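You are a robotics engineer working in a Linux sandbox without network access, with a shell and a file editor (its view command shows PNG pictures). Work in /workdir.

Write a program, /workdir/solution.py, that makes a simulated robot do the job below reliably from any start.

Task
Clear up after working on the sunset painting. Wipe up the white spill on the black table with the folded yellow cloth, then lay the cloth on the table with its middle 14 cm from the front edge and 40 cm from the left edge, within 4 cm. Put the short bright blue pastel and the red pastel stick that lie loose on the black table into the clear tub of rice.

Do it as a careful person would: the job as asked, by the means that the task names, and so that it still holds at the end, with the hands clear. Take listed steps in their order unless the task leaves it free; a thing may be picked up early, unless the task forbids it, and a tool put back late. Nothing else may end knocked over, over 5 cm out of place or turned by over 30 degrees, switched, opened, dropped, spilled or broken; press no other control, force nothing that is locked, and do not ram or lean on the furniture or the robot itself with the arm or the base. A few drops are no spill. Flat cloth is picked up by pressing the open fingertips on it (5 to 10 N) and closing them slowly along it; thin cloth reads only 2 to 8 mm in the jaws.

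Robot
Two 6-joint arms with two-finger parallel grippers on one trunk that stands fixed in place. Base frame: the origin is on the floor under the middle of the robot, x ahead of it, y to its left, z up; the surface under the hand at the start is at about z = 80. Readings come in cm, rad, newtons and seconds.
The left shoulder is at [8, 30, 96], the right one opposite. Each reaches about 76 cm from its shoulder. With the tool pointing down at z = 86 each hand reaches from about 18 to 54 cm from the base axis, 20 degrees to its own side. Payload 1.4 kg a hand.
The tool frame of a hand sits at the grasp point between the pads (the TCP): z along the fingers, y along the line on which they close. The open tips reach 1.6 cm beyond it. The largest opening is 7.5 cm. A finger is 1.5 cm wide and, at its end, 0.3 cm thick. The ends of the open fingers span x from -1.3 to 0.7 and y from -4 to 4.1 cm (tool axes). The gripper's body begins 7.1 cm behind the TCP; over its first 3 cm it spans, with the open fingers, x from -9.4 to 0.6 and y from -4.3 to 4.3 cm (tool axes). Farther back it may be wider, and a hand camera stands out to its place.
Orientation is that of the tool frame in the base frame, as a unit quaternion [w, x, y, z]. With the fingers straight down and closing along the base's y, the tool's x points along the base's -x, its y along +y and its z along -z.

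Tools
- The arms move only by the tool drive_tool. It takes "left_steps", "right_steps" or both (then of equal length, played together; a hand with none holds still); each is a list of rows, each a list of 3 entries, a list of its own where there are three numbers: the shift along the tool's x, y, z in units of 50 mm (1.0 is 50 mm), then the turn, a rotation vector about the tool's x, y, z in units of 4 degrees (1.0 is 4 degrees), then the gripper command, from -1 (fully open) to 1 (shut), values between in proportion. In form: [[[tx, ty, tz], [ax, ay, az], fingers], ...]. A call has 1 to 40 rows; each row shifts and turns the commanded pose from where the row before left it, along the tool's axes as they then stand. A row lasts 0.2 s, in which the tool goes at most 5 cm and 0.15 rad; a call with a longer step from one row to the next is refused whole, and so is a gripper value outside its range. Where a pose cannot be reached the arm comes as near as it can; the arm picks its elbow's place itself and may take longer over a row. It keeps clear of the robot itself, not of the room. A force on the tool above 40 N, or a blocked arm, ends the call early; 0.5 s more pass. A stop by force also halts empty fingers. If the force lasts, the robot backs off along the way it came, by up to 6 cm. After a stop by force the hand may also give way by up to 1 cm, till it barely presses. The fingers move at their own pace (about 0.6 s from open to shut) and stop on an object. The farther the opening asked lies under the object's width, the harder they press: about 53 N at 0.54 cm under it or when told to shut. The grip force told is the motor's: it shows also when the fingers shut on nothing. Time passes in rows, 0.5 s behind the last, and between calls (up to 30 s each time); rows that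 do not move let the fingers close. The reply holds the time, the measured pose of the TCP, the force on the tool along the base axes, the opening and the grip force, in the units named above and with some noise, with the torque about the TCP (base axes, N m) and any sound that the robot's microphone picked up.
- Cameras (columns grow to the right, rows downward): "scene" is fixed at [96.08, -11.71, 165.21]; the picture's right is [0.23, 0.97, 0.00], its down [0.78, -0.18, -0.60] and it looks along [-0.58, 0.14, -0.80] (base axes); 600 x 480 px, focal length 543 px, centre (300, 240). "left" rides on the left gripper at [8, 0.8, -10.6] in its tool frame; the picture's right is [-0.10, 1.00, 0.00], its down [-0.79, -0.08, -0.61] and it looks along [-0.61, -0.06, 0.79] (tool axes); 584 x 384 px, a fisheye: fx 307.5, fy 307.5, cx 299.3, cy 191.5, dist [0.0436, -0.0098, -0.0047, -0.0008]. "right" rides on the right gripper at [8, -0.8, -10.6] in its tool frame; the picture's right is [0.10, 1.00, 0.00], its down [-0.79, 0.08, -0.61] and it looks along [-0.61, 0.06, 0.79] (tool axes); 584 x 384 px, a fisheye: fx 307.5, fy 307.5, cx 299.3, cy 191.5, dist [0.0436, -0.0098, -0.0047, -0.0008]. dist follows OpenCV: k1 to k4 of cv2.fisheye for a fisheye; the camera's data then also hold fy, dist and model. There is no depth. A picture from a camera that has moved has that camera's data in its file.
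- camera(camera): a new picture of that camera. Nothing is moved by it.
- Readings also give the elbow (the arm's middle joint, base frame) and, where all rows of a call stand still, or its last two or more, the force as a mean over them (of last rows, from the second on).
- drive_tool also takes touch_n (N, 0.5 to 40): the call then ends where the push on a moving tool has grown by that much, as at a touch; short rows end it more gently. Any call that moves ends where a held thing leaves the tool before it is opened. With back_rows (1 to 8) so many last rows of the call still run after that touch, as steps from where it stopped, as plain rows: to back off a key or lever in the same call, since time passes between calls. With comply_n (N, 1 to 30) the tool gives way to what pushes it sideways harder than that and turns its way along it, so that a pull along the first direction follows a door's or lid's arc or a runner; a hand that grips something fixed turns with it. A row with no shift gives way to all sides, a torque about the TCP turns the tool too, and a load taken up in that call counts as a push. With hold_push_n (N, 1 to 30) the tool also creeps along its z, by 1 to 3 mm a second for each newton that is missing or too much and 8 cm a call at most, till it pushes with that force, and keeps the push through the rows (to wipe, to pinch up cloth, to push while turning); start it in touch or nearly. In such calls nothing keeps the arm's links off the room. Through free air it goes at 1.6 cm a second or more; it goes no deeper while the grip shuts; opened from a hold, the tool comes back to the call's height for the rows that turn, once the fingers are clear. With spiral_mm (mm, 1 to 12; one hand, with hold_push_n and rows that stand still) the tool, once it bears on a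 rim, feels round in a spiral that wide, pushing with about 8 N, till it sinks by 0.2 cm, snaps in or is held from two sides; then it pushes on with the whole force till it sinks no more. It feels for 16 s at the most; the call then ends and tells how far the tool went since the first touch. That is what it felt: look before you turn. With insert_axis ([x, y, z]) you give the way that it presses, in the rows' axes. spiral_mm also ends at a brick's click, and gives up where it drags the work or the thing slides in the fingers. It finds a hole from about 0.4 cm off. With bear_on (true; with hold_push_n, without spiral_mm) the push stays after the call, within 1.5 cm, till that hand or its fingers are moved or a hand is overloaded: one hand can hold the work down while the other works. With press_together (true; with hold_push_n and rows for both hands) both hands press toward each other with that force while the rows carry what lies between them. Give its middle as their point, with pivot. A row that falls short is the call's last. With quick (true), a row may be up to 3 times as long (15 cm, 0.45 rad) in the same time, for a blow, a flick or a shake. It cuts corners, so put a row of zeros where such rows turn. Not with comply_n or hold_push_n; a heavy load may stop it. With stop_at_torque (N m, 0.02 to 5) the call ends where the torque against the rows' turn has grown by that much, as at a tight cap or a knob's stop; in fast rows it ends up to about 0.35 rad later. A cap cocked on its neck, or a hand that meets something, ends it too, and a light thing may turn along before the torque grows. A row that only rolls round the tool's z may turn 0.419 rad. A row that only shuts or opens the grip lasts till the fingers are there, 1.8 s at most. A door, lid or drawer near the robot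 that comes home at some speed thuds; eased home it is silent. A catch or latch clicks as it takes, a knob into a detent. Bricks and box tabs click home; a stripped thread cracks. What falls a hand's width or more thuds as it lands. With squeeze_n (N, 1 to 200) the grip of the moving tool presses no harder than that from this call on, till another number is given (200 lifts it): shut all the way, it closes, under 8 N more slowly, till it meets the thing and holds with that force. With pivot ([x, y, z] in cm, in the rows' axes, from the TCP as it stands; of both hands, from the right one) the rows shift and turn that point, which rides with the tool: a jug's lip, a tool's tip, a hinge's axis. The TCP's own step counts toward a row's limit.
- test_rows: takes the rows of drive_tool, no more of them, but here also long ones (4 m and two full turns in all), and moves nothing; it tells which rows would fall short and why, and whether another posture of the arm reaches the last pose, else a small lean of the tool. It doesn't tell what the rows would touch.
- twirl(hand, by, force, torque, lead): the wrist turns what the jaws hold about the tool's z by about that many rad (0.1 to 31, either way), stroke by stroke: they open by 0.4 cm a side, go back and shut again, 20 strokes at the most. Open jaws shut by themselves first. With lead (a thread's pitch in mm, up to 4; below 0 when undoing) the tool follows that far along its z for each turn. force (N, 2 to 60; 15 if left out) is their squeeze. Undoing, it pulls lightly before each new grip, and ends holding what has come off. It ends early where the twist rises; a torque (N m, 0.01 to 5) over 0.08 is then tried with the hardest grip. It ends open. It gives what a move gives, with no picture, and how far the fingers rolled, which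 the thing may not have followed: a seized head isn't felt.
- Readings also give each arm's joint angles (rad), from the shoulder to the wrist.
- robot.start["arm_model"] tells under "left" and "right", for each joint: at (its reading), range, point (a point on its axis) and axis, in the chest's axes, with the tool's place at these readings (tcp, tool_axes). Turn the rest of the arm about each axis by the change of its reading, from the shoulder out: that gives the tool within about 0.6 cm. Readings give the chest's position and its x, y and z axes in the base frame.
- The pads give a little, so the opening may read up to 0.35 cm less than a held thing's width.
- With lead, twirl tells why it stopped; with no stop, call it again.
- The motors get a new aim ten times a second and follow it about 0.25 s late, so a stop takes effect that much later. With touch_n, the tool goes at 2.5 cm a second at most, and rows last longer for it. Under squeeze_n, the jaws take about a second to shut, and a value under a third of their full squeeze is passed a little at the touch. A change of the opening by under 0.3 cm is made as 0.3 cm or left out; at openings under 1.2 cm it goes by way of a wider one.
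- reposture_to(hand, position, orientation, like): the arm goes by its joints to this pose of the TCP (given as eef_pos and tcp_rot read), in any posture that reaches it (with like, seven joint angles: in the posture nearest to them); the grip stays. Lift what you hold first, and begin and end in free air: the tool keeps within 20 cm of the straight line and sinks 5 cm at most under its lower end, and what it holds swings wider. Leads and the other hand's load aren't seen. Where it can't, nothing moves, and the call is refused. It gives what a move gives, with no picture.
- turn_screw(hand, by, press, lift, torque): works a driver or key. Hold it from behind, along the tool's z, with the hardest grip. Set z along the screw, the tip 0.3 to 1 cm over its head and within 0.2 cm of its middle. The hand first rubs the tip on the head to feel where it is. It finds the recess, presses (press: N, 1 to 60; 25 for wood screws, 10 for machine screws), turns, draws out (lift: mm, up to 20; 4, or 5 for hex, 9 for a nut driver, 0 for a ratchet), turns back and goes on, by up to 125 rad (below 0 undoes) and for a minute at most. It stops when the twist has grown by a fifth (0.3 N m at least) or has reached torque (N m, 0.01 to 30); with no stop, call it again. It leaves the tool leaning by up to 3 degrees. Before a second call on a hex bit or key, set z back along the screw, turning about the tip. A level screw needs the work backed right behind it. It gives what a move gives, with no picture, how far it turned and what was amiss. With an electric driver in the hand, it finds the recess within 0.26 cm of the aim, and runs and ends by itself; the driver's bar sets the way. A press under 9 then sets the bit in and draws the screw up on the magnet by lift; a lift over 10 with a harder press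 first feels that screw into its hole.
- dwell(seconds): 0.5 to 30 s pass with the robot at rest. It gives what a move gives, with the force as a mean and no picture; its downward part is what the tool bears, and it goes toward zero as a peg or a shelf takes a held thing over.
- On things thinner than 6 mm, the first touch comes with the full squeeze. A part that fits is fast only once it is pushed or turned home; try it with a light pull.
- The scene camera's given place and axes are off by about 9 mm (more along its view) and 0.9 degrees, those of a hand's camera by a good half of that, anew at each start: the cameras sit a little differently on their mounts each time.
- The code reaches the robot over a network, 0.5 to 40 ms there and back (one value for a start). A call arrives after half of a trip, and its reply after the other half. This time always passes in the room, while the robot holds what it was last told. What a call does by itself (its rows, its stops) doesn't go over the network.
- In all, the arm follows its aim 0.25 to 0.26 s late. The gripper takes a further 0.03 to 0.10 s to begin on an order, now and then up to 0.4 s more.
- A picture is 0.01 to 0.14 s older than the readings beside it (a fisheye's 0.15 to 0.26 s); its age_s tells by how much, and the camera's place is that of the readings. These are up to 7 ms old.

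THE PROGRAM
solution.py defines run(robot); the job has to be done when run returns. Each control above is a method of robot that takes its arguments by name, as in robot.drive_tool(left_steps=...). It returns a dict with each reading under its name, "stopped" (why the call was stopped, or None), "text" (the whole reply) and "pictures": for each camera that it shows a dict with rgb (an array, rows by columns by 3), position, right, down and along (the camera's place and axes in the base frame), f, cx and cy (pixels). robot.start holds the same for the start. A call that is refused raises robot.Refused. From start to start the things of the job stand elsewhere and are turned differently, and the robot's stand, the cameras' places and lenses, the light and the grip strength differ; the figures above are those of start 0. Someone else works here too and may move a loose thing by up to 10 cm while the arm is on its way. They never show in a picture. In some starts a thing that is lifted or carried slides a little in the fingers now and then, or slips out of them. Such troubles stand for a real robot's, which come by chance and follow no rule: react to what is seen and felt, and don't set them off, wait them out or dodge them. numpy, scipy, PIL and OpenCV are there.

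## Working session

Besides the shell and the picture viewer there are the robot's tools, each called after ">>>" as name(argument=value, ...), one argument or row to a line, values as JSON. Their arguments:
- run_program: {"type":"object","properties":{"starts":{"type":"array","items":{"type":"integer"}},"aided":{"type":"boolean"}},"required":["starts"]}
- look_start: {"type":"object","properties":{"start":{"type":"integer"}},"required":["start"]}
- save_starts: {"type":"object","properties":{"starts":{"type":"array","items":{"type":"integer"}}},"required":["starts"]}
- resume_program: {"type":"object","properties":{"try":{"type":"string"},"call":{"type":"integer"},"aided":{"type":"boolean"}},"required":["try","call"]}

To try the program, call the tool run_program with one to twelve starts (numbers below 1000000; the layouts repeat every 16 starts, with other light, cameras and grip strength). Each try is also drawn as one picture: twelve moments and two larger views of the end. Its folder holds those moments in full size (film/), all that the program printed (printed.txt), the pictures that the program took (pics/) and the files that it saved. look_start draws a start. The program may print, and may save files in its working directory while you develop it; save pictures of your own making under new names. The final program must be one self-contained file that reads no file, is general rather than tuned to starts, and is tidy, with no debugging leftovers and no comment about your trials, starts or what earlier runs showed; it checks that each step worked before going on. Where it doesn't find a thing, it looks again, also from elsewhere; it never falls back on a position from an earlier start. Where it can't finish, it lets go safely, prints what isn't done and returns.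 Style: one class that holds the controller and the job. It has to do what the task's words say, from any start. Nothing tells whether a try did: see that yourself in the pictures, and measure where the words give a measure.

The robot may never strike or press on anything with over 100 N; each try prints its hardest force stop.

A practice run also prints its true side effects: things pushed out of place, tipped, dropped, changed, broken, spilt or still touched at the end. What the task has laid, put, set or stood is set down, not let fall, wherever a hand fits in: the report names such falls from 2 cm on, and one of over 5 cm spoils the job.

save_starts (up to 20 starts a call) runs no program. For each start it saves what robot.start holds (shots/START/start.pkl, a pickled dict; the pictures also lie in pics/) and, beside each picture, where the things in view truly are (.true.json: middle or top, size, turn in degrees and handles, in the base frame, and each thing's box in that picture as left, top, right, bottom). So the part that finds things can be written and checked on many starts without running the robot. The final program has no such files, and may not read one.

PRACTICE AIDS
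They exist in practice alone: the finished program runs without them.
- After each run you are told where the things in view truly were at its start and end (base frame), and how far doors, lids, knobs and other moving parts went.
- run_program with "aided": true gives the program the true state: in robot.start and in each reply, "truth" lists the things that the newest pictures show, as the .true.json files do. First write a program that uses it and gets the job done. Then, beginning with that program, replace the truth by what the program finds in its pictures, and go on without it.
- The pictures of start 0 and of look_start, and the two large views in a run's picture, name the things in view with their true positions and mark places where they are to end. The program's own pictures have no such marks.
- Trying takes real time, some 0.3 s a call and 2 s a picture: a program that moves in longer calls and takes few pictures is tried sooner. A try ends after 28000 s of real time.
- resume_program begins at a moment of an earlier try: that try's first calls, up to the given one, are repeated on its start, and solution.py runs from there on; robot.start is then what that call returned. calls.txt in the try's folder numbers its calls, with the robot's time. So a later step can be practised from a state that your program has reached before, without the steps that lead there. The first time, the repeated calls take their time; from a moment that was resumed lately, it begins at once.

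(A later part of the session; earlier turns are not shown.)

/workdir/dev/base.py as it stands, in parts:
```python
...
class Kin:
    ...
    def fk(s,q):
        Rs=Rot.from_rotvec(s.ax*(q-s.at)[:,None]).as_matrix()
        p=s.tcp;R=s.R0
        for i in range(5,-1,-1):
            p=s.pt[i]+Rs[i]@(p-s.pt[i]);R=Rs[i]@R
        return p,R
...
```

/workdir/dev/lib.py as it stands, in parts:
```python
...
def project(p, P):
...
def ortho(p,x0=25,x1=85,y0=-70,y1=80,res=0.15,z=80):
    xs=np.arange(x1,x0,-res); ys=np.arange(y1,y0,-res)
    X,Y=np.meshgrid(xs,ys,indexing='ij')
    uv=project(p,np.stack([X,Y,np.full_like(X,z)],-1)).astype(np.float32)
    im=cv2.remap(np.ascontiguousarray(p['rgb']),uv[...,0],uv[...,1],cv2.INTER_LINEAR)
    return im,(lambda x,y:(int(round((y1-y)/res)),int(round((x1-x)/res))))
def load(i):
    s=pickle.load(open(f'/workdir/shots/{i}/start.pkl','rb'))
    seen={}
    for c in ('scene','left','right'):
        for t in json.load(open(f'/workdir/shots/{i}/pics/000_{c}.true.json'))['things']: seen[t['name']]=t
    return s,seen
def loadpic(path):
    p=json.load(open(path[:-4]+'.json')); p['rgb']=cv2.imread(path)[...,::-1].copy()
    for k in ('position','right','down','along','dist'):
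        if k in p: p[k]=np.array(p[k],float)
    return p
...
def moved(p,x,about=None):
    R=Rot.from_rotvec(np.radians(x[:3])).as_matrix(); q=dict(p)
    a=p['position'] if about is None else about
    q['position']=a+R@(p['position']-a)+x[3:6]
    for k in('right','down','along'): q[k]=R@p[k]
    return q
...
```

View /workdir/view/m.png

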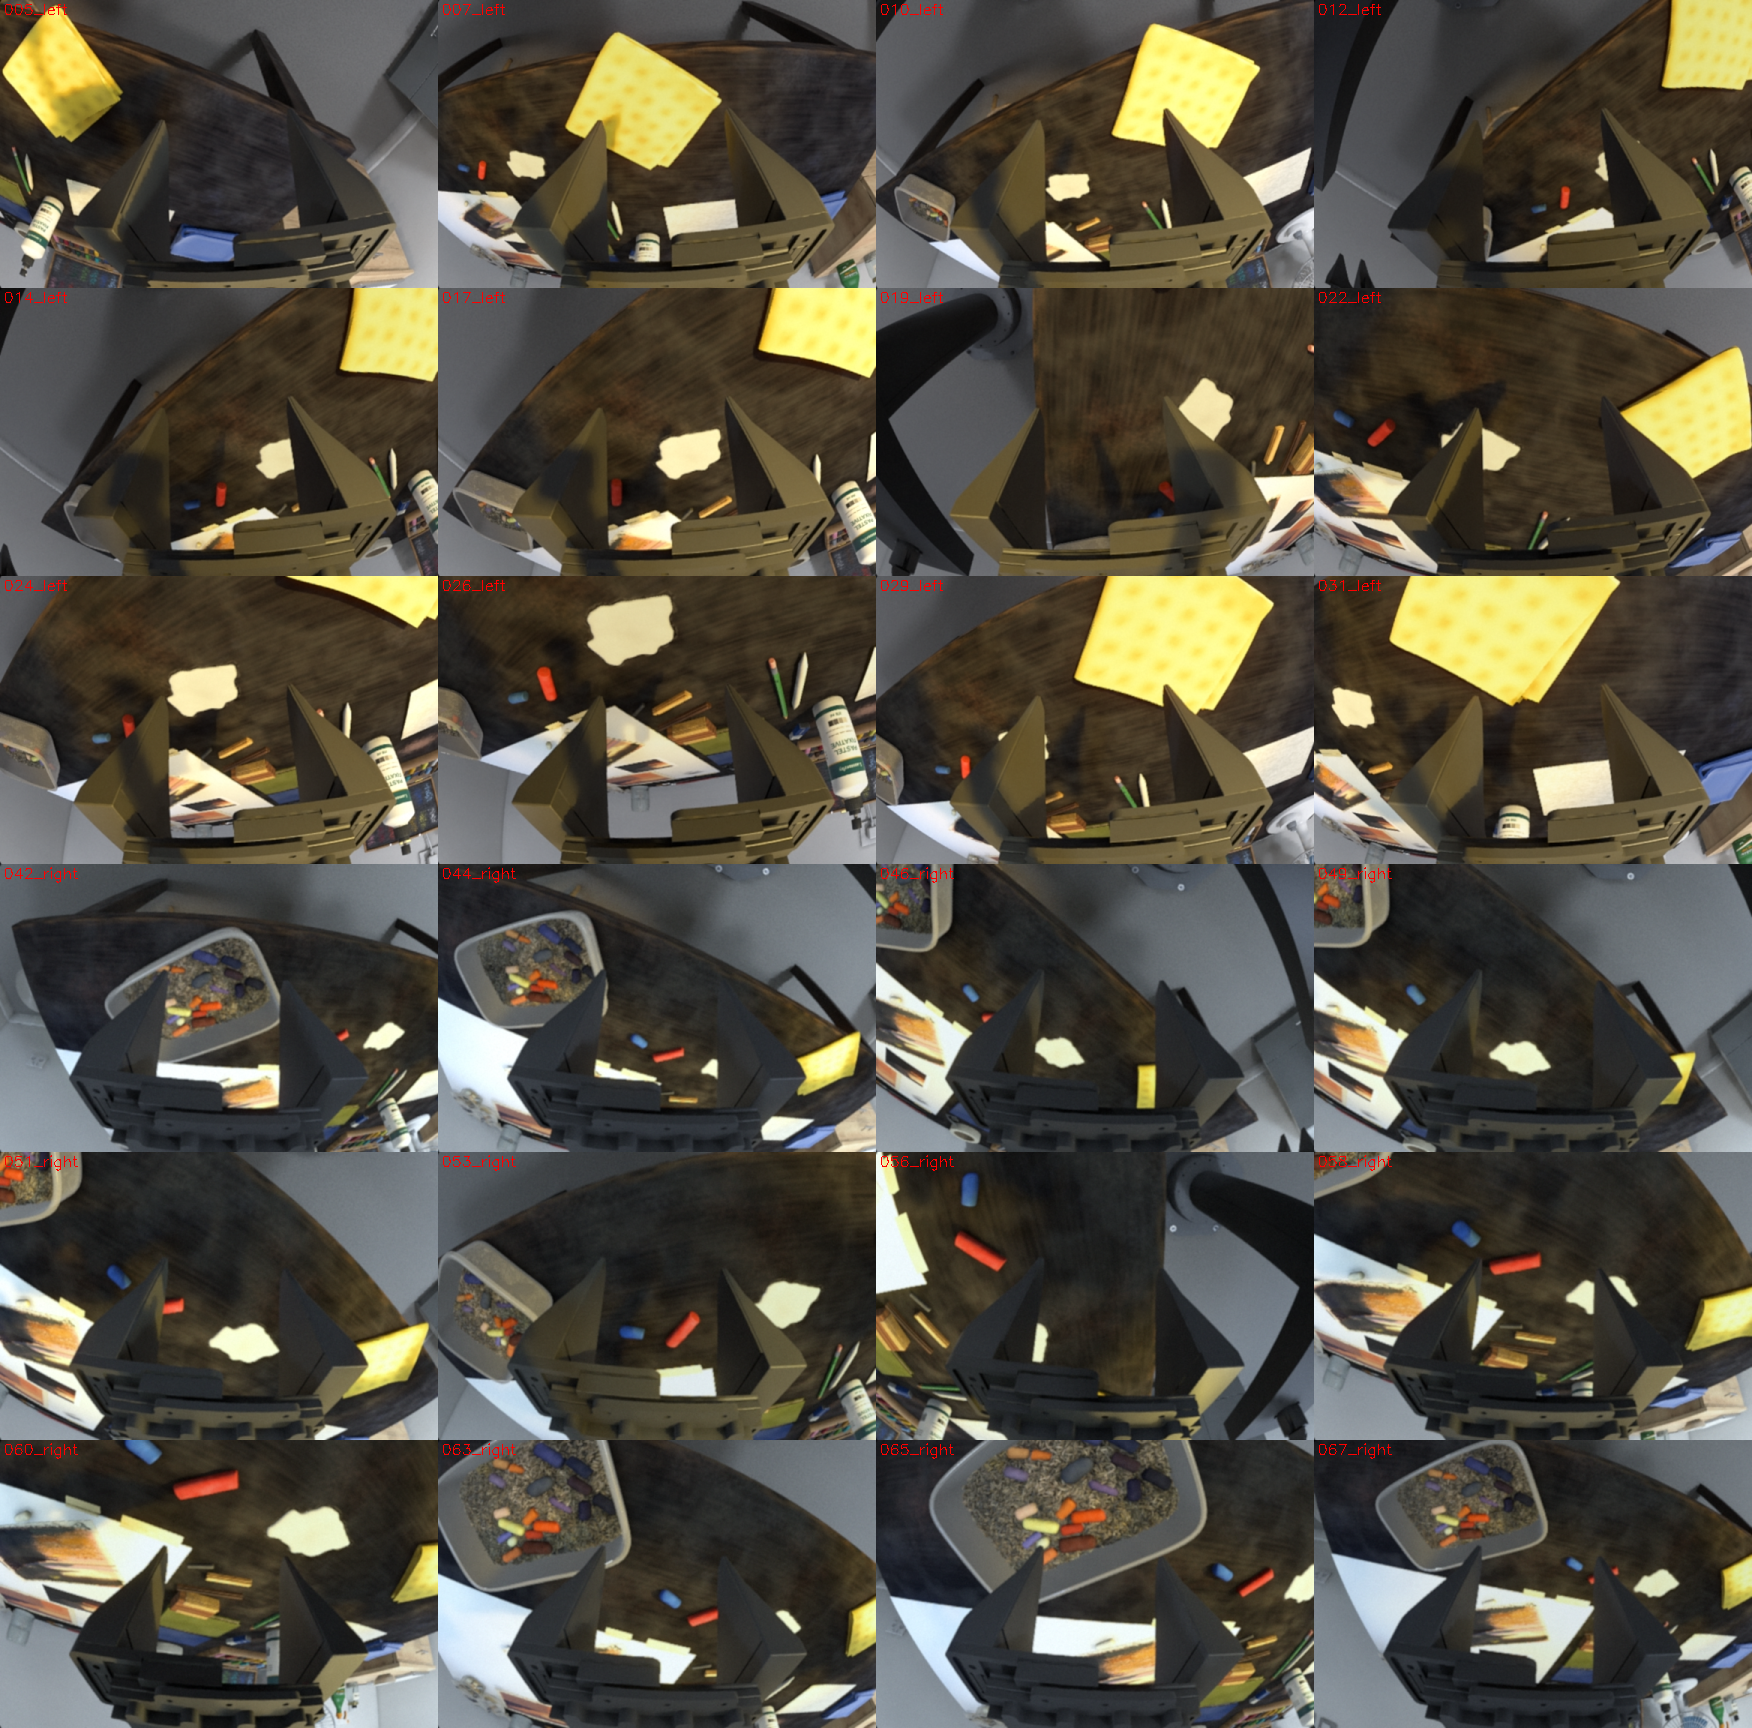

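```bash
cd /workdir/dev; cat > c2.py <<'EOF'
from lib import *
import glob,sys
def hp(im):
    g=np.log(cv2.cvtColor(im,cv2.COLOR_RGB2GRAY).astype(np.float32)+8)
    d=cv2.GaussianBlur(g,(0,0),1.0)-cv2.GaussianBlur(g,(0,0),6)
    return np.clip(128+d*900,0,255).astype(np.uint8)
d='../runs/005_start4/pics/'
ims=[]
for n in ['003_scene','010_left','017_left','024_left','044_right','051_right','058_right','063_right']:
    f=glob.glob(d+n+'.png')
    if not f: print('no',n); f=glob.glob(d+'*scene.png')[-1:]
    p=loadpic(f[0])
    im,px=ortho(p,x0=30,x1=72,y0=-35,y1=35,res=0.1)
    ims.append(hp(im))
cv2.imwrite('../view/m.png',np.vstack([np.hstack(ims[k:k+2]) for k in range(0,8,2)]))
EOF
python c2.py
```

```text
(no output)
```

View /workdir/view/m.png

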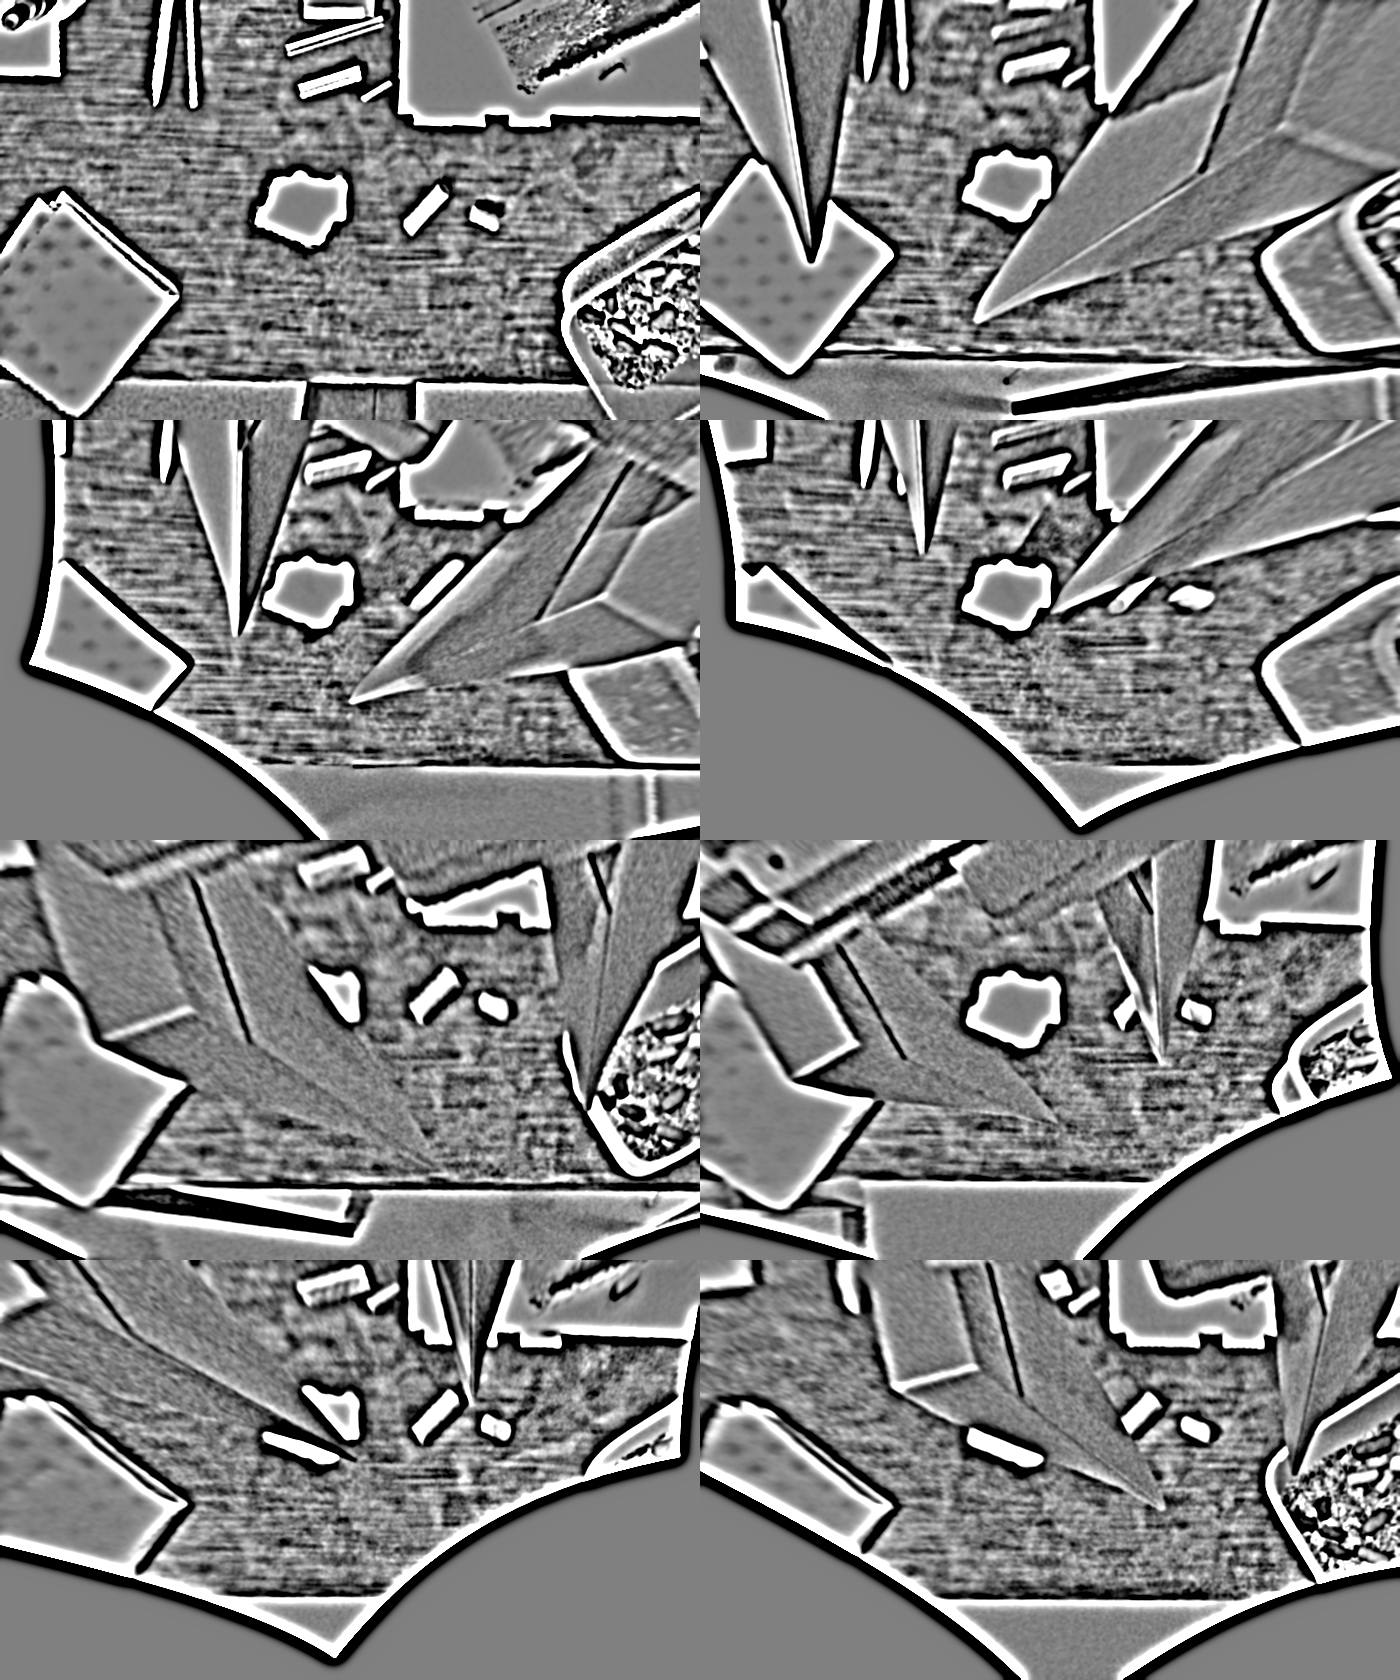

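```bash
cd /workdir/dev; cat > reg.py <<'EOF'
from lib import *
import time
RES=0.15
X0,X1,Y0,Y1=28,76,-72,82
xs=np.arange(X0,X1,RES); ys=np.arange(Y0,Y1,RES)
GX,GY=np.meshgrid(xs,ys,indexing='ij'); GRID=np.stack([GX,GY,np.full_like(GX,80)],-1)
def unproject(p,uv):
    x=(uv[...,0]-p['cx'])/p['f']; y=(uv[...,1]-p['cy'])/p.get('fy',p['f'])
    if p.get('model')=='fisheye':
        td=np.maximum(np.hypot(x,y),1e-9); th=td.copy(); k=p['dist']
        for _ in range(8): th=td/(1+k[0]*th**2+k[1]*th**4+k[2]*th**6+k[3]*th**8)
        s=np.sin(th)/td; d=np.stack([x*s,y*s,np.cos(th)],-1)
    else: d=np.stack([x,y,np.ones_like(x)],-1)
    return d@np.array([p['right'],p['down'],p['along']])
def hit(p,uv,z=80):
    d=unproject(p,np.asarray(uv,float)); return p['position']+d*((z-p['position'][2])/d[...,2])[...,None]
def grain(p,far=1e9):
    uv=project(p,GRID).astype(np.float32)
    g=p['rgb'].astype(np.float32).mean(2)
    im=cv2.remap(g,uv[...,0],uv[...,1],cv2.INTER_LINEAR,borderValue=255)
    ok=(im<105)&(np.linalg.norm(GRID-p['position'],axis=-1)<far)
    ok=cv2.erode(ok.astype(np.uint8),np.ones((5,5),np.uint8)).astype(np.float32)
    l=np.log(im+8)*ok
    B=lambda a,s:cv2.GaussianBlur(a,(0,0),s)
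    d=(B(l,0.9)/(B(ok,0.9)+1e-4)-B(l,4)/(B(ok,4)+1e-4))*ok
    d=d/np.sqrt(B(d*d,5)/(B(ok,5)+1e-3)+1e-4)
    return np.clip(d,-2,2).astype(np.float32),ok
def match(a,oka,b,okb,search,half=18,step=18,thr=0.3):
    s=int(search/RES); out=[]
    bp=cv2.copyMakeBorder(b,s,s,s,s,cv2.BORDER_CONSTANT,value=0)
    for i in range(half,a.shape[0]-half,step):
        for j in range(half,a.shape[1]-half,step):
            if oka[i-half:i+half,j-half:j+half].mean()<0.7: continue
            t=a[i-half:i+half,j-half:j+half]; w=bp[i-half:i+half+2*s,j-half:j+half+2*s]
            c=cv2.matchTemplate(w,t,cv2.TM_CCORR)/(t*t).sum()
            _,m,_,(v,u)=cv2.minMaxLoc(c)
            if m<thr or not(0<u<2*s and 0<v<2*s): continue
            du=0.5*(c[u-1,v]-c[u+1,v])/(c[u-1,v]-2*m+c[u+1,v]); dv=0.5*(c[u,v-1]-c[u,v+1])/(c[u,v-1]-2*m+c[u,v+1])
            out.append([xs[i],ys[j],xs[i]+(u-s+du)*RES,ys[j]+(v-s+dv)*RES,m])
    return np.array(out).reshape(-1,5)
def z80(a): return np.c_[a,np.full(len(a),80.)]
def register(p,tcp,ref,okr,verbose=False):
    x=np.zeros(6)
    for it,search in enumerate((7,1.5,0.8)):
        q=moved(p,x,tcp); a,oka=grain(q,42)
        m=match(a,oka,ref,okr,search)
        if len(m)<8: return None
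        n0=len(m)
        if it==0:
            A,inl=cv2.estimateAffine2D(m[:,:2].copy(),m[:,2:4].copy(),ransacReprojThreshold=0.6,maxIters=3000)
            m=m[inl.ravel()>0]
        uv=project(q,z80(m[:,:2]))
        f=least_squares(lambda x:np.r_[((hit(moved(p,x,tcp),uv)[:,:2]-m[:,2:4])/0.08).ravel(),x[:3]/4,x[3:]/3],x,loss='cauchy')
        x=f.x; e=np.linalg.norm(f.fun[:-6].reshape(-1,2),axis=1)*0.08
        if verbose: print('  ',n0,len(m),(e<0.2).sum(),np.median(e),x)
    return x,uv[e<0.2],m[e<0.2,2:4],np.median(e[e<0.2])
if __name__=='__main__':
  for st in (0,4,9):
    log=pickle.load(open(f'../runs/005_start{st}/log.pkl','rb'))
    cams=[r for t,r in log if t=='cam']
    sc=cams[0]['pictures']['scene']; ref,okr=grain(sc)
    data=[]
    prev=None
    for t,r in log:
        if t!='cam': prev=r; continue
        h=list(r['pictures'])[0]
        if h=='scene': continue
        p=r['pictures'][h]; tcp=np.array(prev[h+'_eef_pos']); t0=time.time()
        o=register(p,tcp,ref,okr)
        if o is None: print(st,h,'fail'); continue
        print(st,h,tcp,o[0],len(o[1]),'%.3f'%o[3],'%.1fs'%(time.time()-t0))
        data.append(dict(h=h,p={k:v for k,v in p.items()},prev={k:v for k,v in prev.items() if k not in('truth','text')},x=o[0],uv=o[1],suv=project(sc,z80(o[2]))))
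    pickle.dump((sc,cams[0]['truth'],data),open(f'reg{st}.pkl','wb'))
EOF
python reg.py | head -58
```

```text
0 left [33.63 46.05 96.1 ] [-4.75  2.69  0.97  0.57  1.54 -0.88] 46 0.047 0.2s
0 left [38.01 29.95 96.19] [-2.23  4.53  1.23  0.21  1.87 -0.8 ] 78 0.042 0.2s
0 left [36.03 19.15 96.03] [-0.28  5.03  1.38  0.1   2.15 -0.86] 67 0.056 0.2s
0 left [33.6   6.95 96.22] [ 1.18  4.49  1.03  0.2   2.73 -1.15] 70 0.044 0.2s
0 left [38.64  6.94 92.37] [ 0.93  4.82  0.82  0.15  2.46 -1.09] 87 0.038 0.2s
0 left [44.12  7.85 89.27] [ 0.56  4.71  0.61  0.08  2.34 -1.28] 110 0.048 0.2s
0 left [44.12  8.18 88.44] [ 0.82  4.68  1.21 -0.05  2.51 -1.51] 91 0.038 0.2s
0 left [43.95  7.88 88.42] [ 0.06  5.14  0.72  0.16  2.6  -1.19] 115 0.043 0.2s
0 left [49.41  9.62 89.36] [ 0.23  5.23  0.29  0.29  2.16 -1.62] 118 0.040 0.2s
0 left [54.89  7.08 89.28] [ 0.29  5.28 -0.14  0.52  2.14 -1.81] 108 0.045 0.2s
0 left [44.66 19.43 91.58] [-0.88  4.89  0.93  0.09  1.97 -1.08] 111 0.044 0.2s
0 left [50.33 29.9  90.28] [-2.21  4.53  0.83  0.12  1.72 -1.07] 101 0.054 0.2s
0 left [41.57 23.67 99.88] [-1.29  5.27  0.89  0.21  2.02 -1.05] 78 0.037 0.2s
0 left [36.11 19.07 95.83] [-0.27  5.03  1.36  0.11  2.12 -0.9 ] 69 0.054 0.2s
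0 right [ 33.66 -46.    96.04] [ 1.58 -0.58 -3.82  0.07  1.6   0.16] 26 0.036 0.2s
0 right [ 37.9  -29.99  96.18] [ 1.57 -0.17 -3.73 -0.16  1.57  0.12] 48 0.030 0.2s
0 right [ 35.91 -19.1   96.  ] [ 0.93  0.62 -3.72 -0.33  1.62  0.12] 61 0.035 0.2s
0 right [33.44 -6.93 96.24] [ 0.17  1.05 -3.82 -0.48  1.57  0.13] 67 0.031 0.2s
0 right [38.52 -7.08 92.31] [ 0.21  1.09 -3.63 -0.5   1.57  0.07] 92 0.033 0.2s
0 right [44.1  -7.88 89.35] [ 0.32  1.03 -3.69 -0.38  1.55 -0.01] 106 0.039 0.2s
0 right [43.92 -7.99 88.47] [ 0.03  1.13 -3.65 -0.06  1.45 -0.06] 96 0.037 0.2s
0 right [44.05 -8.16 88.55] [ 0.46  1.38 -3.97 -0.6   1.09 -0.11] 90 0.034 0.2s
0 right [49.3  -9.57 89.47] [ 1.03  1.63 -3.14 -0.39  1.45 -0.07] 114 0.034 0.2s
0 right [54.64 -7.27 89.35] [ 1.41  1.73 -2.83 -0.36  1.35 -0.12] 86 0.029 0.2s
0 right [ 44.67 -19.52  91.56] [ 0.98  0.8  -3.61 -0.24  1.53  0.04] 79 0.033 0.2s
0 right [ 50.02 -30.02  90.42] [ 1.39  0.47 -3.7  -0.05  1.35 -0.  ] 74 0.044 0.2s
0 right [ 41.56 -23.84  99.76] [ 1.61  0.74 -3.48 -0.33  1.5   0.1 ] 63 0.034 0.2s
0 right [ 36.19 -19.14  95.9 ] [ 0.84  0.67 -3.86 -0.33  1.53  0.14] 63 0.042 0.2s
4 left [33.67 45.97 96.07] [ 0.01 -3.41 -0.1  -3.59  3.12 -0.49] 56 0.057 0.2s
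4 left [37.88 30.08 96.21] [-0.33 -3.26  0.23 -3.68  1.83 -0.18] 78 0.063 0.2s
4 left [35.99 19.08 96.08] [-1.09 -3.06  0.15 -3.98  1.38 -0.27] 65 0.047 0.2s
4 left [33.49  7.   96.14] [-1.52 -2.56  0.27 -4.45  0.92 -0.38] 69 0.036 0.2s
4 left [38.51  7.08 92.26] [-1.32 -2.63  0.04 -4.31  0.84 -0.45] 87 0.058 0.2s
4 left [43.95  7.97 89.38] [-1.35 -2.42 -0.16 -4.12  0.95 -0.38] 96 0.068 0.2s
4 left [44.13  8.15 88.58] [-0.93 -2.21  0.37 -4.43  0.94 -0.22] 98 0.050 0.2s
4 left [44.05  8.11 88.5 ] [-1.18 -2.29 -0.04 -3.88  1.37 -0.27] 124 0.067 0.2s
4 left [49.4   9.67 89.38] [-1.27 -2.15 -0.27 -3.89  0.92  0.02] 123 0.085 0.2s
4 left [54.67  7.15 89.17] [-1.21 -1.83 -0.3  -3.87  0.84  0.28] 110 0.069 0.2s
4 left [44.5  19.44 91.69] [-0.97 -2.72 -0.14 -3.68  1.26 -0.3 ] 120 0.072 0.2s
4 left [50.   29.92 90.66] [-0.27 -2.84  0.15 -3.44  1.53 -0.26] 106 0.073 0.2s
4 left [41.75 23.62 99.99] [-1.02 -3.17  0.07 -3.85  1.65  0.07] 72 0.051 0.2s
4 left [36.15 18.99 96.03] [-1.1  -3.01  0.19 -3.96  1.4  -0.25] 65 0.051 0.2s
4 right [ 33.45 -46.01  96.23] [ 1.46  0.42 -0.24 -4.6   1.62  0.54] 43 0.064 0.2s
4 right [ 38.07 -30.12  96.15] [-0.14  0.75 -0.61 -4.45  1.62  0.81] 58 0.047 0.2s
4 right [ 35.97 -19.23  96.13] [-1.06  0.76 -0.54 -4.29  1.61  0.82] 65 0.045 0.2s
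4 right [33.55 -6.98 96.23] [-1.25  0.08 -0.37 -3.97  1.29  0.61] 78 0.034 0.2s
4 right [38.47 -7.11 92.35] [-1.38  0.41 -0.2  -4.    1.47  0.59] 95 0.059 0.2s
4 right [44.04 -7.97 89.31] [-1.22  0.92 -0.14 -3.91  1.44  0.65] 98 0.069 0.2s
4 right [44.02 -7.93 88.47] [-1.46  0.78 -0.45 -3.98  1.39  0.59] 97 0.060 0.2s
4 right [44.15 -8.19 88.43] [-2.29  1.58 -0.61 -3.86  1.33  0.88] 88 0.054 0.2s
4 right [49.3  -9.59 89.36] [-1.16  1.5  -0.21 -4.1   1.37  0.46] 116 0.063 0.2s
4 right [54.83 -7.12 89.4 ] [-1.23  1.65 -0.35 -4.11  1.27  0.33] 86 0.057 0.2s
4 right [ 44.89 -19.56  91.59] [-0.63  1.15 -0.24 -4.06  1.53  0.71] 88 0.057 0.2s
4 right [ 50.1  -30.04  90.34] [-0.03  1.6  -0.21 -4.03  1.6   0.69] 91 0.087 0.2s
4 right [ 41.61 -24.    99.5 ] [-0.72  0.82 -0.74 -4.67  1.5   0.73] 66 0.035 0.2s
4 right [ 36.5  -19.1   95.96] [-1.07  0.83 -0.75 -4.27  1.48  0.82] 67 0.038 0.2s
9 left [33.5  46.21 95.82] [ 0.08  2.04  2.82  1.71 -1.85 -1.2 ] 55 0.048 0.2s
9 left [37.99 30.19 96.22] [ 1.29  1.34  2.68  1.81 -0.9  -1.12] 88 0.052 0.2s
```

```bash
cd /workdir/dev; cat > c3.py <<'EOF'
exec(open('base.py').read())
from reg import *
import sys
def blob(p,t):
    b=t['box']; x0,y0=max(b[0]-4,0),max(b[1]-4,0)
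    im=p['rgb'][y0:b[3]+5,x0:b[2]+5].astype(float)
    w=(im[...,2]-im[...,0]) if 'cobalt' in t['name'] else (im[...,0]-im[...,1])
    w=(w>w.max()*0.4); v,u=np.nonzero(w); return np.array([u.mean()+x0,v.mean()+y0])
for st in (0,4,9):
    sc,truth,data=pickle.load(open(f'reg{st}.pkl','rb')); s,T=load(st)
    K={h:Kin(s,h) for h in('left','right')}
    def campose(d,x):
        h=d['h']; o=6 if h=='left' else 18
        q=np.array(d['prev'][h+'_joint angles'])[K[h].k]
        p0,R0=K[h].fk(q); p1,R1=K[h].fk(q+np.radians(x[o:o+6]))
        D=R1@R0.T; P=dict(d['p']); m=x[o+6:o+12]
        M=R0@Rot.from_rotvec(np.radians(m[:3])).as_matrix()@R0.T
        P['position']=p1+D@(P['position']+R0@m[3:]-p0)
        for k in('right','down','along'): P[k]=D@M@P[k]
        return P,p1-p0,D
    sig=np.r_[[.9]*6,([2]*6+[.5]*3+[.3]*3)*2]
    def res(x):
        S=moved(sc,x[:6]); r=[]
        for d in data:
            P=campose(d,x)[0]; r.append(((hit(P,d['uv'][::4])-hit(S,d['suv'][::4]))[:,:2]/0.3).ravel())
        return np.r_[np.concatenate(r),x/sig]
    f=least_squares(res,np.zeros(30)); x=f.x
    print(st,'rms',f.fun[:-30].std()*0.3,'scene',x[:6]); print(' L',x[6:12],x[12:18]); print(' R',x[18:24],x[24:30])
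    S=moved(sc,x[:6])
    for t in truth:
        if t['name'].split()[0] in('cobalt','scarlet'): print('  ',t['name'],hit(S,blob(sc,t),80.65)-t['centre'])
    for d in data:
        P,dp,D=campose(d,x); h=d['h']; tcp=np.array(d['prev'][h+'_eef_pos'])+dp
        g=least_squares(lambda y:((hit(moved(P,y,tcp),d['uv'])-hit(S,d['suv']))[:,:2]).ravel(),np.zeros(6))
        if st==0: print('   ',h,'dp',dp,'dR',np.degrees(Rot.from_matrix(D).as_rotvec()),'left over',g.x,'%.3f'%g.fun.std())
EOF
python c3.py
```

```text
0 rms 0.127965738321769 scene [-0.26 -0.17  1.57 -1.86  1.27 -1.08]
 L [-1.62  1.09  0.48  3.61 -1.73  0.61] [ 0.38 -0.3  -0.13 -0.19  0.13  0.85]
 R [ 1.03  1.12 -0.57  1.42 -0.93  3.09] [-0.27 -0.98  0.15  0.16  0.09 -0.05]Traceback (most recent call last):
  File "/workdir/dev/c3.py", line 31, in <module>
    if t['name'].split()[0] in('cobalt','scarlet'): print('  ',t['name'],hit(S,blob(sc,t),80.65)-t['centre'])
                                                                               ~~~~^^^^^^
  File "/workdir/dev/c3.py", line 5, in blob
    b=t['box']; x0,y0=max(b[0]-4,0),max(b[1]-4,0)
      ~^^^^^^^
KeyError: 'box'
```

```bash
cd /workdir/dev; sed -i "s/    for t in truth:/    for t in json.load(open(f'..\/shots\/{st}\/pics\/000_scene.true.json'))['things']:/" c3.py; python c3.py
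```

```text
0 rms 0.127965738321769 scene [-0.26 -0.17  1.57 -1.86  1.27 -1.08]
 L [-1.62  1.09  0.48  3.61 -1.73  0.61] [ 0.38 -0.3  -0.13 -0.19  0.13  0.85]
 R [ 1.03  1.12 -0.57  1.42 -0.93  3.09] [-0.27 -0.98  0.15  0.16  0.09 -0.05]
   cobalt pastel [-1.19  0.85  0.05]
   scarlet pastel [-1.3   1.07  0.05]
    left dp [-1.63 -0.6  -0.37] dR [-4.14  3.58  2.3 ] left over [-0.42 -0.5   0.01  0.13  0.23 -0.18] 0.042
    left dp [-1.71  0.31 -0.38] dR [-1.78  5.17  2.3 ] left over [-0.16 -0.4   0.19  0.09  0.1  -0.1 ] 0.042
    left dp [-1.5   0.86 -0.36] dR [0.07 5.47 2.31] left over [-0.11 -0.25  0.26  0.05  0.07 -0.13] 0.053
    left dp [-1.03  1.41 -0.45] dR [1.95 5.11 2.3 ] left over [-0.28 -0.43  0.05 -0.02  0.22 -0.21] 0.041
    left dp [-1.15  1.46 -0.53] dR [1.53 5.25 2.3 ] left over [-0.13 -0.32 -0.13 -0.05 -0.01 -0.07] 0.042
    left dp [-1.26  1.48 -0.61] dR [1.06 5.36 2.3 ] left over [-0.05 -0.5  -0.33 -0.14 -0.01 -0.12] 0.049
    left dp [-1.3   1.65 -0.75] dR [1.42 5.28 2.33] left over [-0.27 -0.74  0.18 -0.18  0.11 -0.2 ] 0.035
    left dp [-1.26  1.35 -0.57] dR [0.7  5.42 2.33] left over [-0.43  0.16 -0.23  0.04  0.26 -0.08] 0.042
    left dp [-1.4   1.49 -1.09] dR [0.49 5.48 1.88] left over [ 0.17 -0.04 -0.18 -0.06 -0.02  0.  ] 0.038
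    left dp [-1.29  1.63 -1.55] dR [0.48 5.49 1.52] left over [ 0.23 -0.04 -0.18 -0.06  0.07  0.19] 0.045
    left dp [-1.59  0.98 -0.5 ] dR [-0.36  5.46  2.33] left over [-0.2  -0.33 -0.13 -0.04 -0.04 -0.1 ] 0.049
    left dp [-1.81  0.66 -0.64] dR [-1.78  5.18  2.27] left over [-0.19 -0.36 -0.15 -0.13 -0.05  0.04] 0.043
    left dp [-1.55  0.71 -0.73] dR [-0.94  5.42  2.02] left over [-0.1   0.07  0.15 -0.09  0.15 -0.06] 0.039
    left dp [-1.5   0.87 -0.35] dR [0.09 5.47 2.33] left over [-0.12 -0.25  0.21  0.06  0.05 -0.17] 0.056
    right dp [ 0.23  1.11 -0.25] dR [ 1.75  1.29 -2.07] left over [ 0.2  -0.95 -0.19 -0.04 -0.   -0.19] 0.050
    right dp [-0.35  1.08 -0.25] dR [ 0.87  2.   -2.07] left over [ 0.43 -1.19 -0.11 -0.09 -0.05 -0.19] 0.040
    right dp [-0.7   0.89 -0.25] dR [ 0.13  2.18 -2.07] left over [ 0.18 -0.6  -0.08 -0.08  0.04 -0.16] 0.045
    right dp [-1.02  0.64 -0.33] dR [-0.62  2.1  -2.07] left over [-0.03 -0.45 -0.15 -0.12  0.02 -0.16] 0.036
    right dp [-1.06  0.74 -0.4 ] dR [-0.45  2.13 -2.07] left over [-0.16 -0.41  0.02 -0.2   0.07 -0.11] 0.037
    right dp [-1.09  0.86 -0.49] dR [-0.23  2.17 -2.06] left over [-0.17 -0.46 -0.01 -0.13  0.06 -0.03] 0.034
    right dp [-0.88  0.92 -0.45] dR [-0.15  2.14 -2.09] left over [ 0.29  0.02  0.04 -0.08 -0.19 -0.1 ] 0.036
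    right dp [-1.19  0.67 -0.54] dR [-0.43  2.11 -2.08] left over [-0.12 -0.86 -0.28 -0.24 -0.07 -0.08] 0.043
    right dp [-1.03  1.02 -0.65] dR [ 0.59  2.51 -1.76] left over [-0.24 -0.16  0.18 -0.16 -0.01  0.08] 0.032
    right dp [-1.08  1.11 -0.83] dR [ 1.03  2.69 -1.42] left over [-0.33 -0.23  0.1  -0.18 -0.07  0.27] 0.035
    right dp [-0.75  1.06 -0.4 ] dR [ 0.28  2.15 -2.08] left over [ 0.13 -0.49  0.03 -0.09  0.01 -0.07] 0.032
    right dp [-0.5   1.29 -0.49] dR [ 0.88  2.   -2.06] left over [ 0.22 -0.55 -0.04 -0.   -0.17  0.02] 0.035
    right dp [-0.53  1.08 -0.39] dR [ 1.    2.21 -1.88] left over [ 0.07 -0.47 -0.1  -0.18 -0.06 -0.09] 0.040
    right dp [-0.7   0.89 -0.25] dR [ 0.11  2.16 -2.08] left over [ 0.06 -0.56 -0.24 -0.08 -0.02 -0.15] 0.043
4 rms 0.09389497431809181 scene [-0.09 -1.12 -1.19  1.7  -4.25  0.65]
 L [ 2.12  0.66 -0.8  -1.78 -0.02  0.98] [ 0.14 -0.3  -0.03 -0.19 -0.08  0.16]
 R [-1.27  0.77 -0.37  2.1   1.31  0.25] [-0.93 -0.51  0.13  0.1  -0.2  -0.71]
   cobalt pastel [-0.77 -1.71  0.05]
   scarlet pastel [-0.55 -1.72  0.05]
9 rms 0.10693179463196446 scene [0.42 0.06 0.43 0.26 0.6  1.27]
 L [0.17 0.64 0.52 1.47 2.06 2.95] [ 0.39 -0.59 -0.71  0.08  0.9  -0.17]
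 R [ 0.42  0.64 -0.67  1.01 -1.65 -1.83] [-0.63 -0.52 -0.41  0.99  0.43 -0.56]
   cobalt pastel [-0.82  0.37  0.05]
   scarlet pastel [-0.97  0.64  0.05]
```

```bash
cd /workdir/dev; cat > c4.py <<'EOF'
exec(open('base.py').read())
from reg import *
exec(open('c3.py').read().split('for st in')[0].split('import sys')[1])
def fit(st,variant):
    sc,truth,data=pickle.load(open(f'reg{st}.pkl','rb')); s,T=load(st)
    K={h:Kin(s,h) for h in('left','right')}; N=21
    def campose(d,x):
        h=d['h']; o=6 if h=='left' else 6+N
        q=np.array(d['prev'][h+'_joint angles'])[K[h].k]
        p0,R0=K[h].fk(q)
        dq=x[o:o+6].copy()
        a2=q[1]; a3=q[1]+q[2]; a4=a3+q[3]
        dq[1]+=x[o+15]*(np.sin(a2)-0.6); dq[2]+=x[o+16]*(np.sin(a3)-0.9); dq[3]+=x[o+17]*np.sin(a4)
        p1,R1=K[h].fk(q+np.radians(dq)); p1=p1+x[o+12:o+15]+R0@x[o+18:o+21]
        D=R1@R0.T; P=dict(d['p']); m=x[o+6:o+12]
        M=R0@Rot.from_rotvec(np.radians(m[:3])).as_matrix()@R0.T
        P['position']=p1+D@(P['position']+R0@m[3:]-p0)
        for k in('right','down','along'): P[k]=D@M@P[k]
        return P,p1-p0,D
    sb,sg,stool,sp=variant
    sig=np.r_[[.9]*6,([3]*6+[.4]*3+[.3]*3+[sb]*3+[sg]*3+[stool]*3)*2]
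    def res(x):
        S=moved(sc,x[:6]); r=[];pr=[]
        for d in data:
            P,dp,_=campose(d,x); r.append(((hit(P,d['uv'][::4])-hit(S,d['suv'][::4]))[:,:2]/0.3).ravel()); pr.append(dp/sp)
        return np.r_[np.concatenate(r),np.concatenate(pr),x/sig]
    f=least_squares(res,np.zeros(6+2*N)); x=f.x; S=moved(sc,x[:6])
    e=[hit(S,blob(sc,t),80.65)[:2]-t['centre'][:2] for t in json.load(open(f'../shots/{st}/pics/000_scene.true.json'))['things'] if t['name'].split()[0] in('cobalt','scarlet')]
    lo=[];dps={'left':[],'right':[]}
    for d in data:
        P,dp,D=campose(d,x); h=d['h']; tcp=np.array(d['prev'][h+'_eef_pos'])+dp; dps[h].append(dp)
        g=least_squares(lambda y:((hit(moved(P,y,tcp),d['uv'])-hit(S,d['suv']))[:,:2]).ravel(),np.zeros(6)); lo.append(g.x)
    print(' ',st,'rms %.3f'%(f.fun[:-len(x)-3*len(data)].std()*0.3),'err',np.mean(e,0),'left over',np.sqrt(np.mean(np.square(lo),0)),'dp',np.mean(dps['left'],0),np.mean(dps['right'],0))
    return x
for v in [(1e-3,1e-3,1e-3,1.5),(1,1e-3,1e-3,1.5),(1,2,1e-3,1.5),(1e-3,2,1e-3,1.5),(1e-3,1e-3,2,1.5),(1,2,2,1.5)]:
    print(v)
    for st in (0,4,9):
        x=fit(st,v)
        if v[1]>1 and v[0]<1: print('      L',x[6:18],x[21:24],'\n      R',x[27:39],x[42:45])
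EOF
python c4.py
```

```text
(0.001, 0.001, 0.001, 1.5)
  0 rms 0.129 err [-1.21  0.9 ] left over [0.22 0.5  0.17 0.11 0.11 0.14] dp [-1.37  0.98 -0.57] [-0.72  0.9  -0.37]
  4 rms 0.096 err [-0.63 -1.61] left over [0.24 0.37 0.18 0.09 0.1  0.11] dp [ 0.41 -1.64 -0.18] [-0.3  -1.26 -0.21]
  9 rms 0.107 err [-0.87  0.48] left over [0.22 0.37 0.18 0.11 0.11 0.09] dp [-0.68  0.47 -0.48] [-0.34  0.47 -0.09]
(1, 0.001, 0.001, 1.5)
  0 rms 0.109 err [-0.4  -0.13] left over [0.2  0.42 0.18 0.12 0.1  0.09] dp [-0.08  0.41 -0.54] [-0.07 -0.23 -0.23]
  4 rms 0.088 err [-0.44  0.15] left over [0.23 0.31 0.17 0.09 0.1  0.09] dp [-0.3  -0.06 -0.09] [ 0.01  0.1  -0.11]
  9 rms 0.105 err [-0.57  0.  ] left over [0.21 0.36 0.19 0.12 0.11 0.09] dp [-0.16  0.15 -0.48] [-0.08 -0.02 -0.  ]
(1, 2, 0.001, 1.5)
  0 rms 0.107 err [-0.36 -0.1 ] left over [0.22 0.33 0.18 0.09 0.1  0.08] dp [-0.06  0.4  -0.66] [-0.12 -0.22 -0.1 ]
  4 rms 0.088 err [-0.41  0.17] left over [0.24 0.24 0.17 0.07 0.11 0.09] dp [-0.3  -0.07 -0.16] [-0.03  0.1   0.16]
  9 rms 0.103 err [-0.51  0.03] left over [0.21 0.28 0.19 0.09 0.11 0.07] dp [-0.14  0.15 -0.18] [-0.15 -0.03  0.23]
(0.001, 2, 0.001, 1.5)
  0 rms 0.123 err [-1.32  0.84] left over [0.24 0.33 0.17 0.1  0.12 0.13] dp [-1.48  0.93 -0.66] [-1.04  0.78 -0.33]
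      L [-1.49  0.81  0.86  3.23 -1.77  0.71  0.32 -0.16 -0.04 -0.23  0.13  0.8 ] [ 0.28  1.3  -0.1 ] 
      R [ 0.85 -0.59  1.88  0.01 -1.06  3.11 -0.06 -0.55  0.09 -0.04  0.15 -0.  ] [ 1.39 -0.47  0.32]
  4 rms 0.093 err [-0.67 -1.51] left over [0.27 0.26 0.18 0.08 0.13 0.11] dp [ 0.19 -1.53 -0.19] [-0.42 -1.21  0.04]
      L [ 1.95 -0.61  1.17 -2.88 -0.03  0.91  0.11 -0.11 -0.09 -0.32 -0.11  0.18] [0.96 0.2  0.14] 
      R [-1.11  0.3  -0.16  2.16  1.16  0.37 -0.76 -0.25 -0.   -0.   -0.18 -0.47] [ 0.4  -2.05  0.55]
  9 rms 0.104 err [-0.93  0.43] left over [0.22 0.29 0.18 0.09 0.11 0.08] dp [-0.74  0.42 -0.18] [-0.56  0.37  0.17]
      L [ 0.26  0.49  0.03  2.06  2.01  3.27  0.34 -0.51 -0.4   0.04  0.94  0.17] [ 0.08 -1.21  0.65] 
      R [ 0.28 -0.53  0.65  0.53 -1.73 -2.07 -0.53 -0.2  -0.21  0.82  0.51 -0.33] [ 0.93 -1.84  0.68]
(0.001, 0.001, 2, 1.5)
  0 rms 0.127 err [-1.21  0.92] left over [0.22 0.52 0.17 0.12 0.11 0.13] dp [-0.72  0.71 -0.9 ] [-0.53  0.6  -0.2 ]
  4 rms 0.095 err [-0.62 -1.61] left over [0.24 0.37 0.18 0.09 0.1  0.11] dp [ 0.34 -1.14 -0.24] [-0.19 -0.9   0.33]
  9 rms 0.107 err [-0.87  0.47] left over [0.22 0.37 0.18 0.11 0.1  0.1 ] dp [-0.34  0.83 -0.18] [-0.82  0.36  0.29]
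(1, 2, 2, 1.5)
  0 rms 0.106 err [-0.51 -0.11] left over [0.21 0.33 0.17 0.09 0.1  0.07] dp [ 0.08  0.25 -0.83] [-0.19 -0.07 -0.05]
  4 rms 0.087 err [-0.53  0.23] left over [0.24 0.26 0.17 0.07 0.11 0.09] dp [-0.23 -0.07 -0.14] [-0.03  0.08  0.36]
  9 rms 0.102 err [-0.35 -0.25] left over [0.21 0.28 0.18 0.09 0.11 0.08] dp [ 0.12  0.38 -0.18] [-0.49 -0.12  0.34]
```

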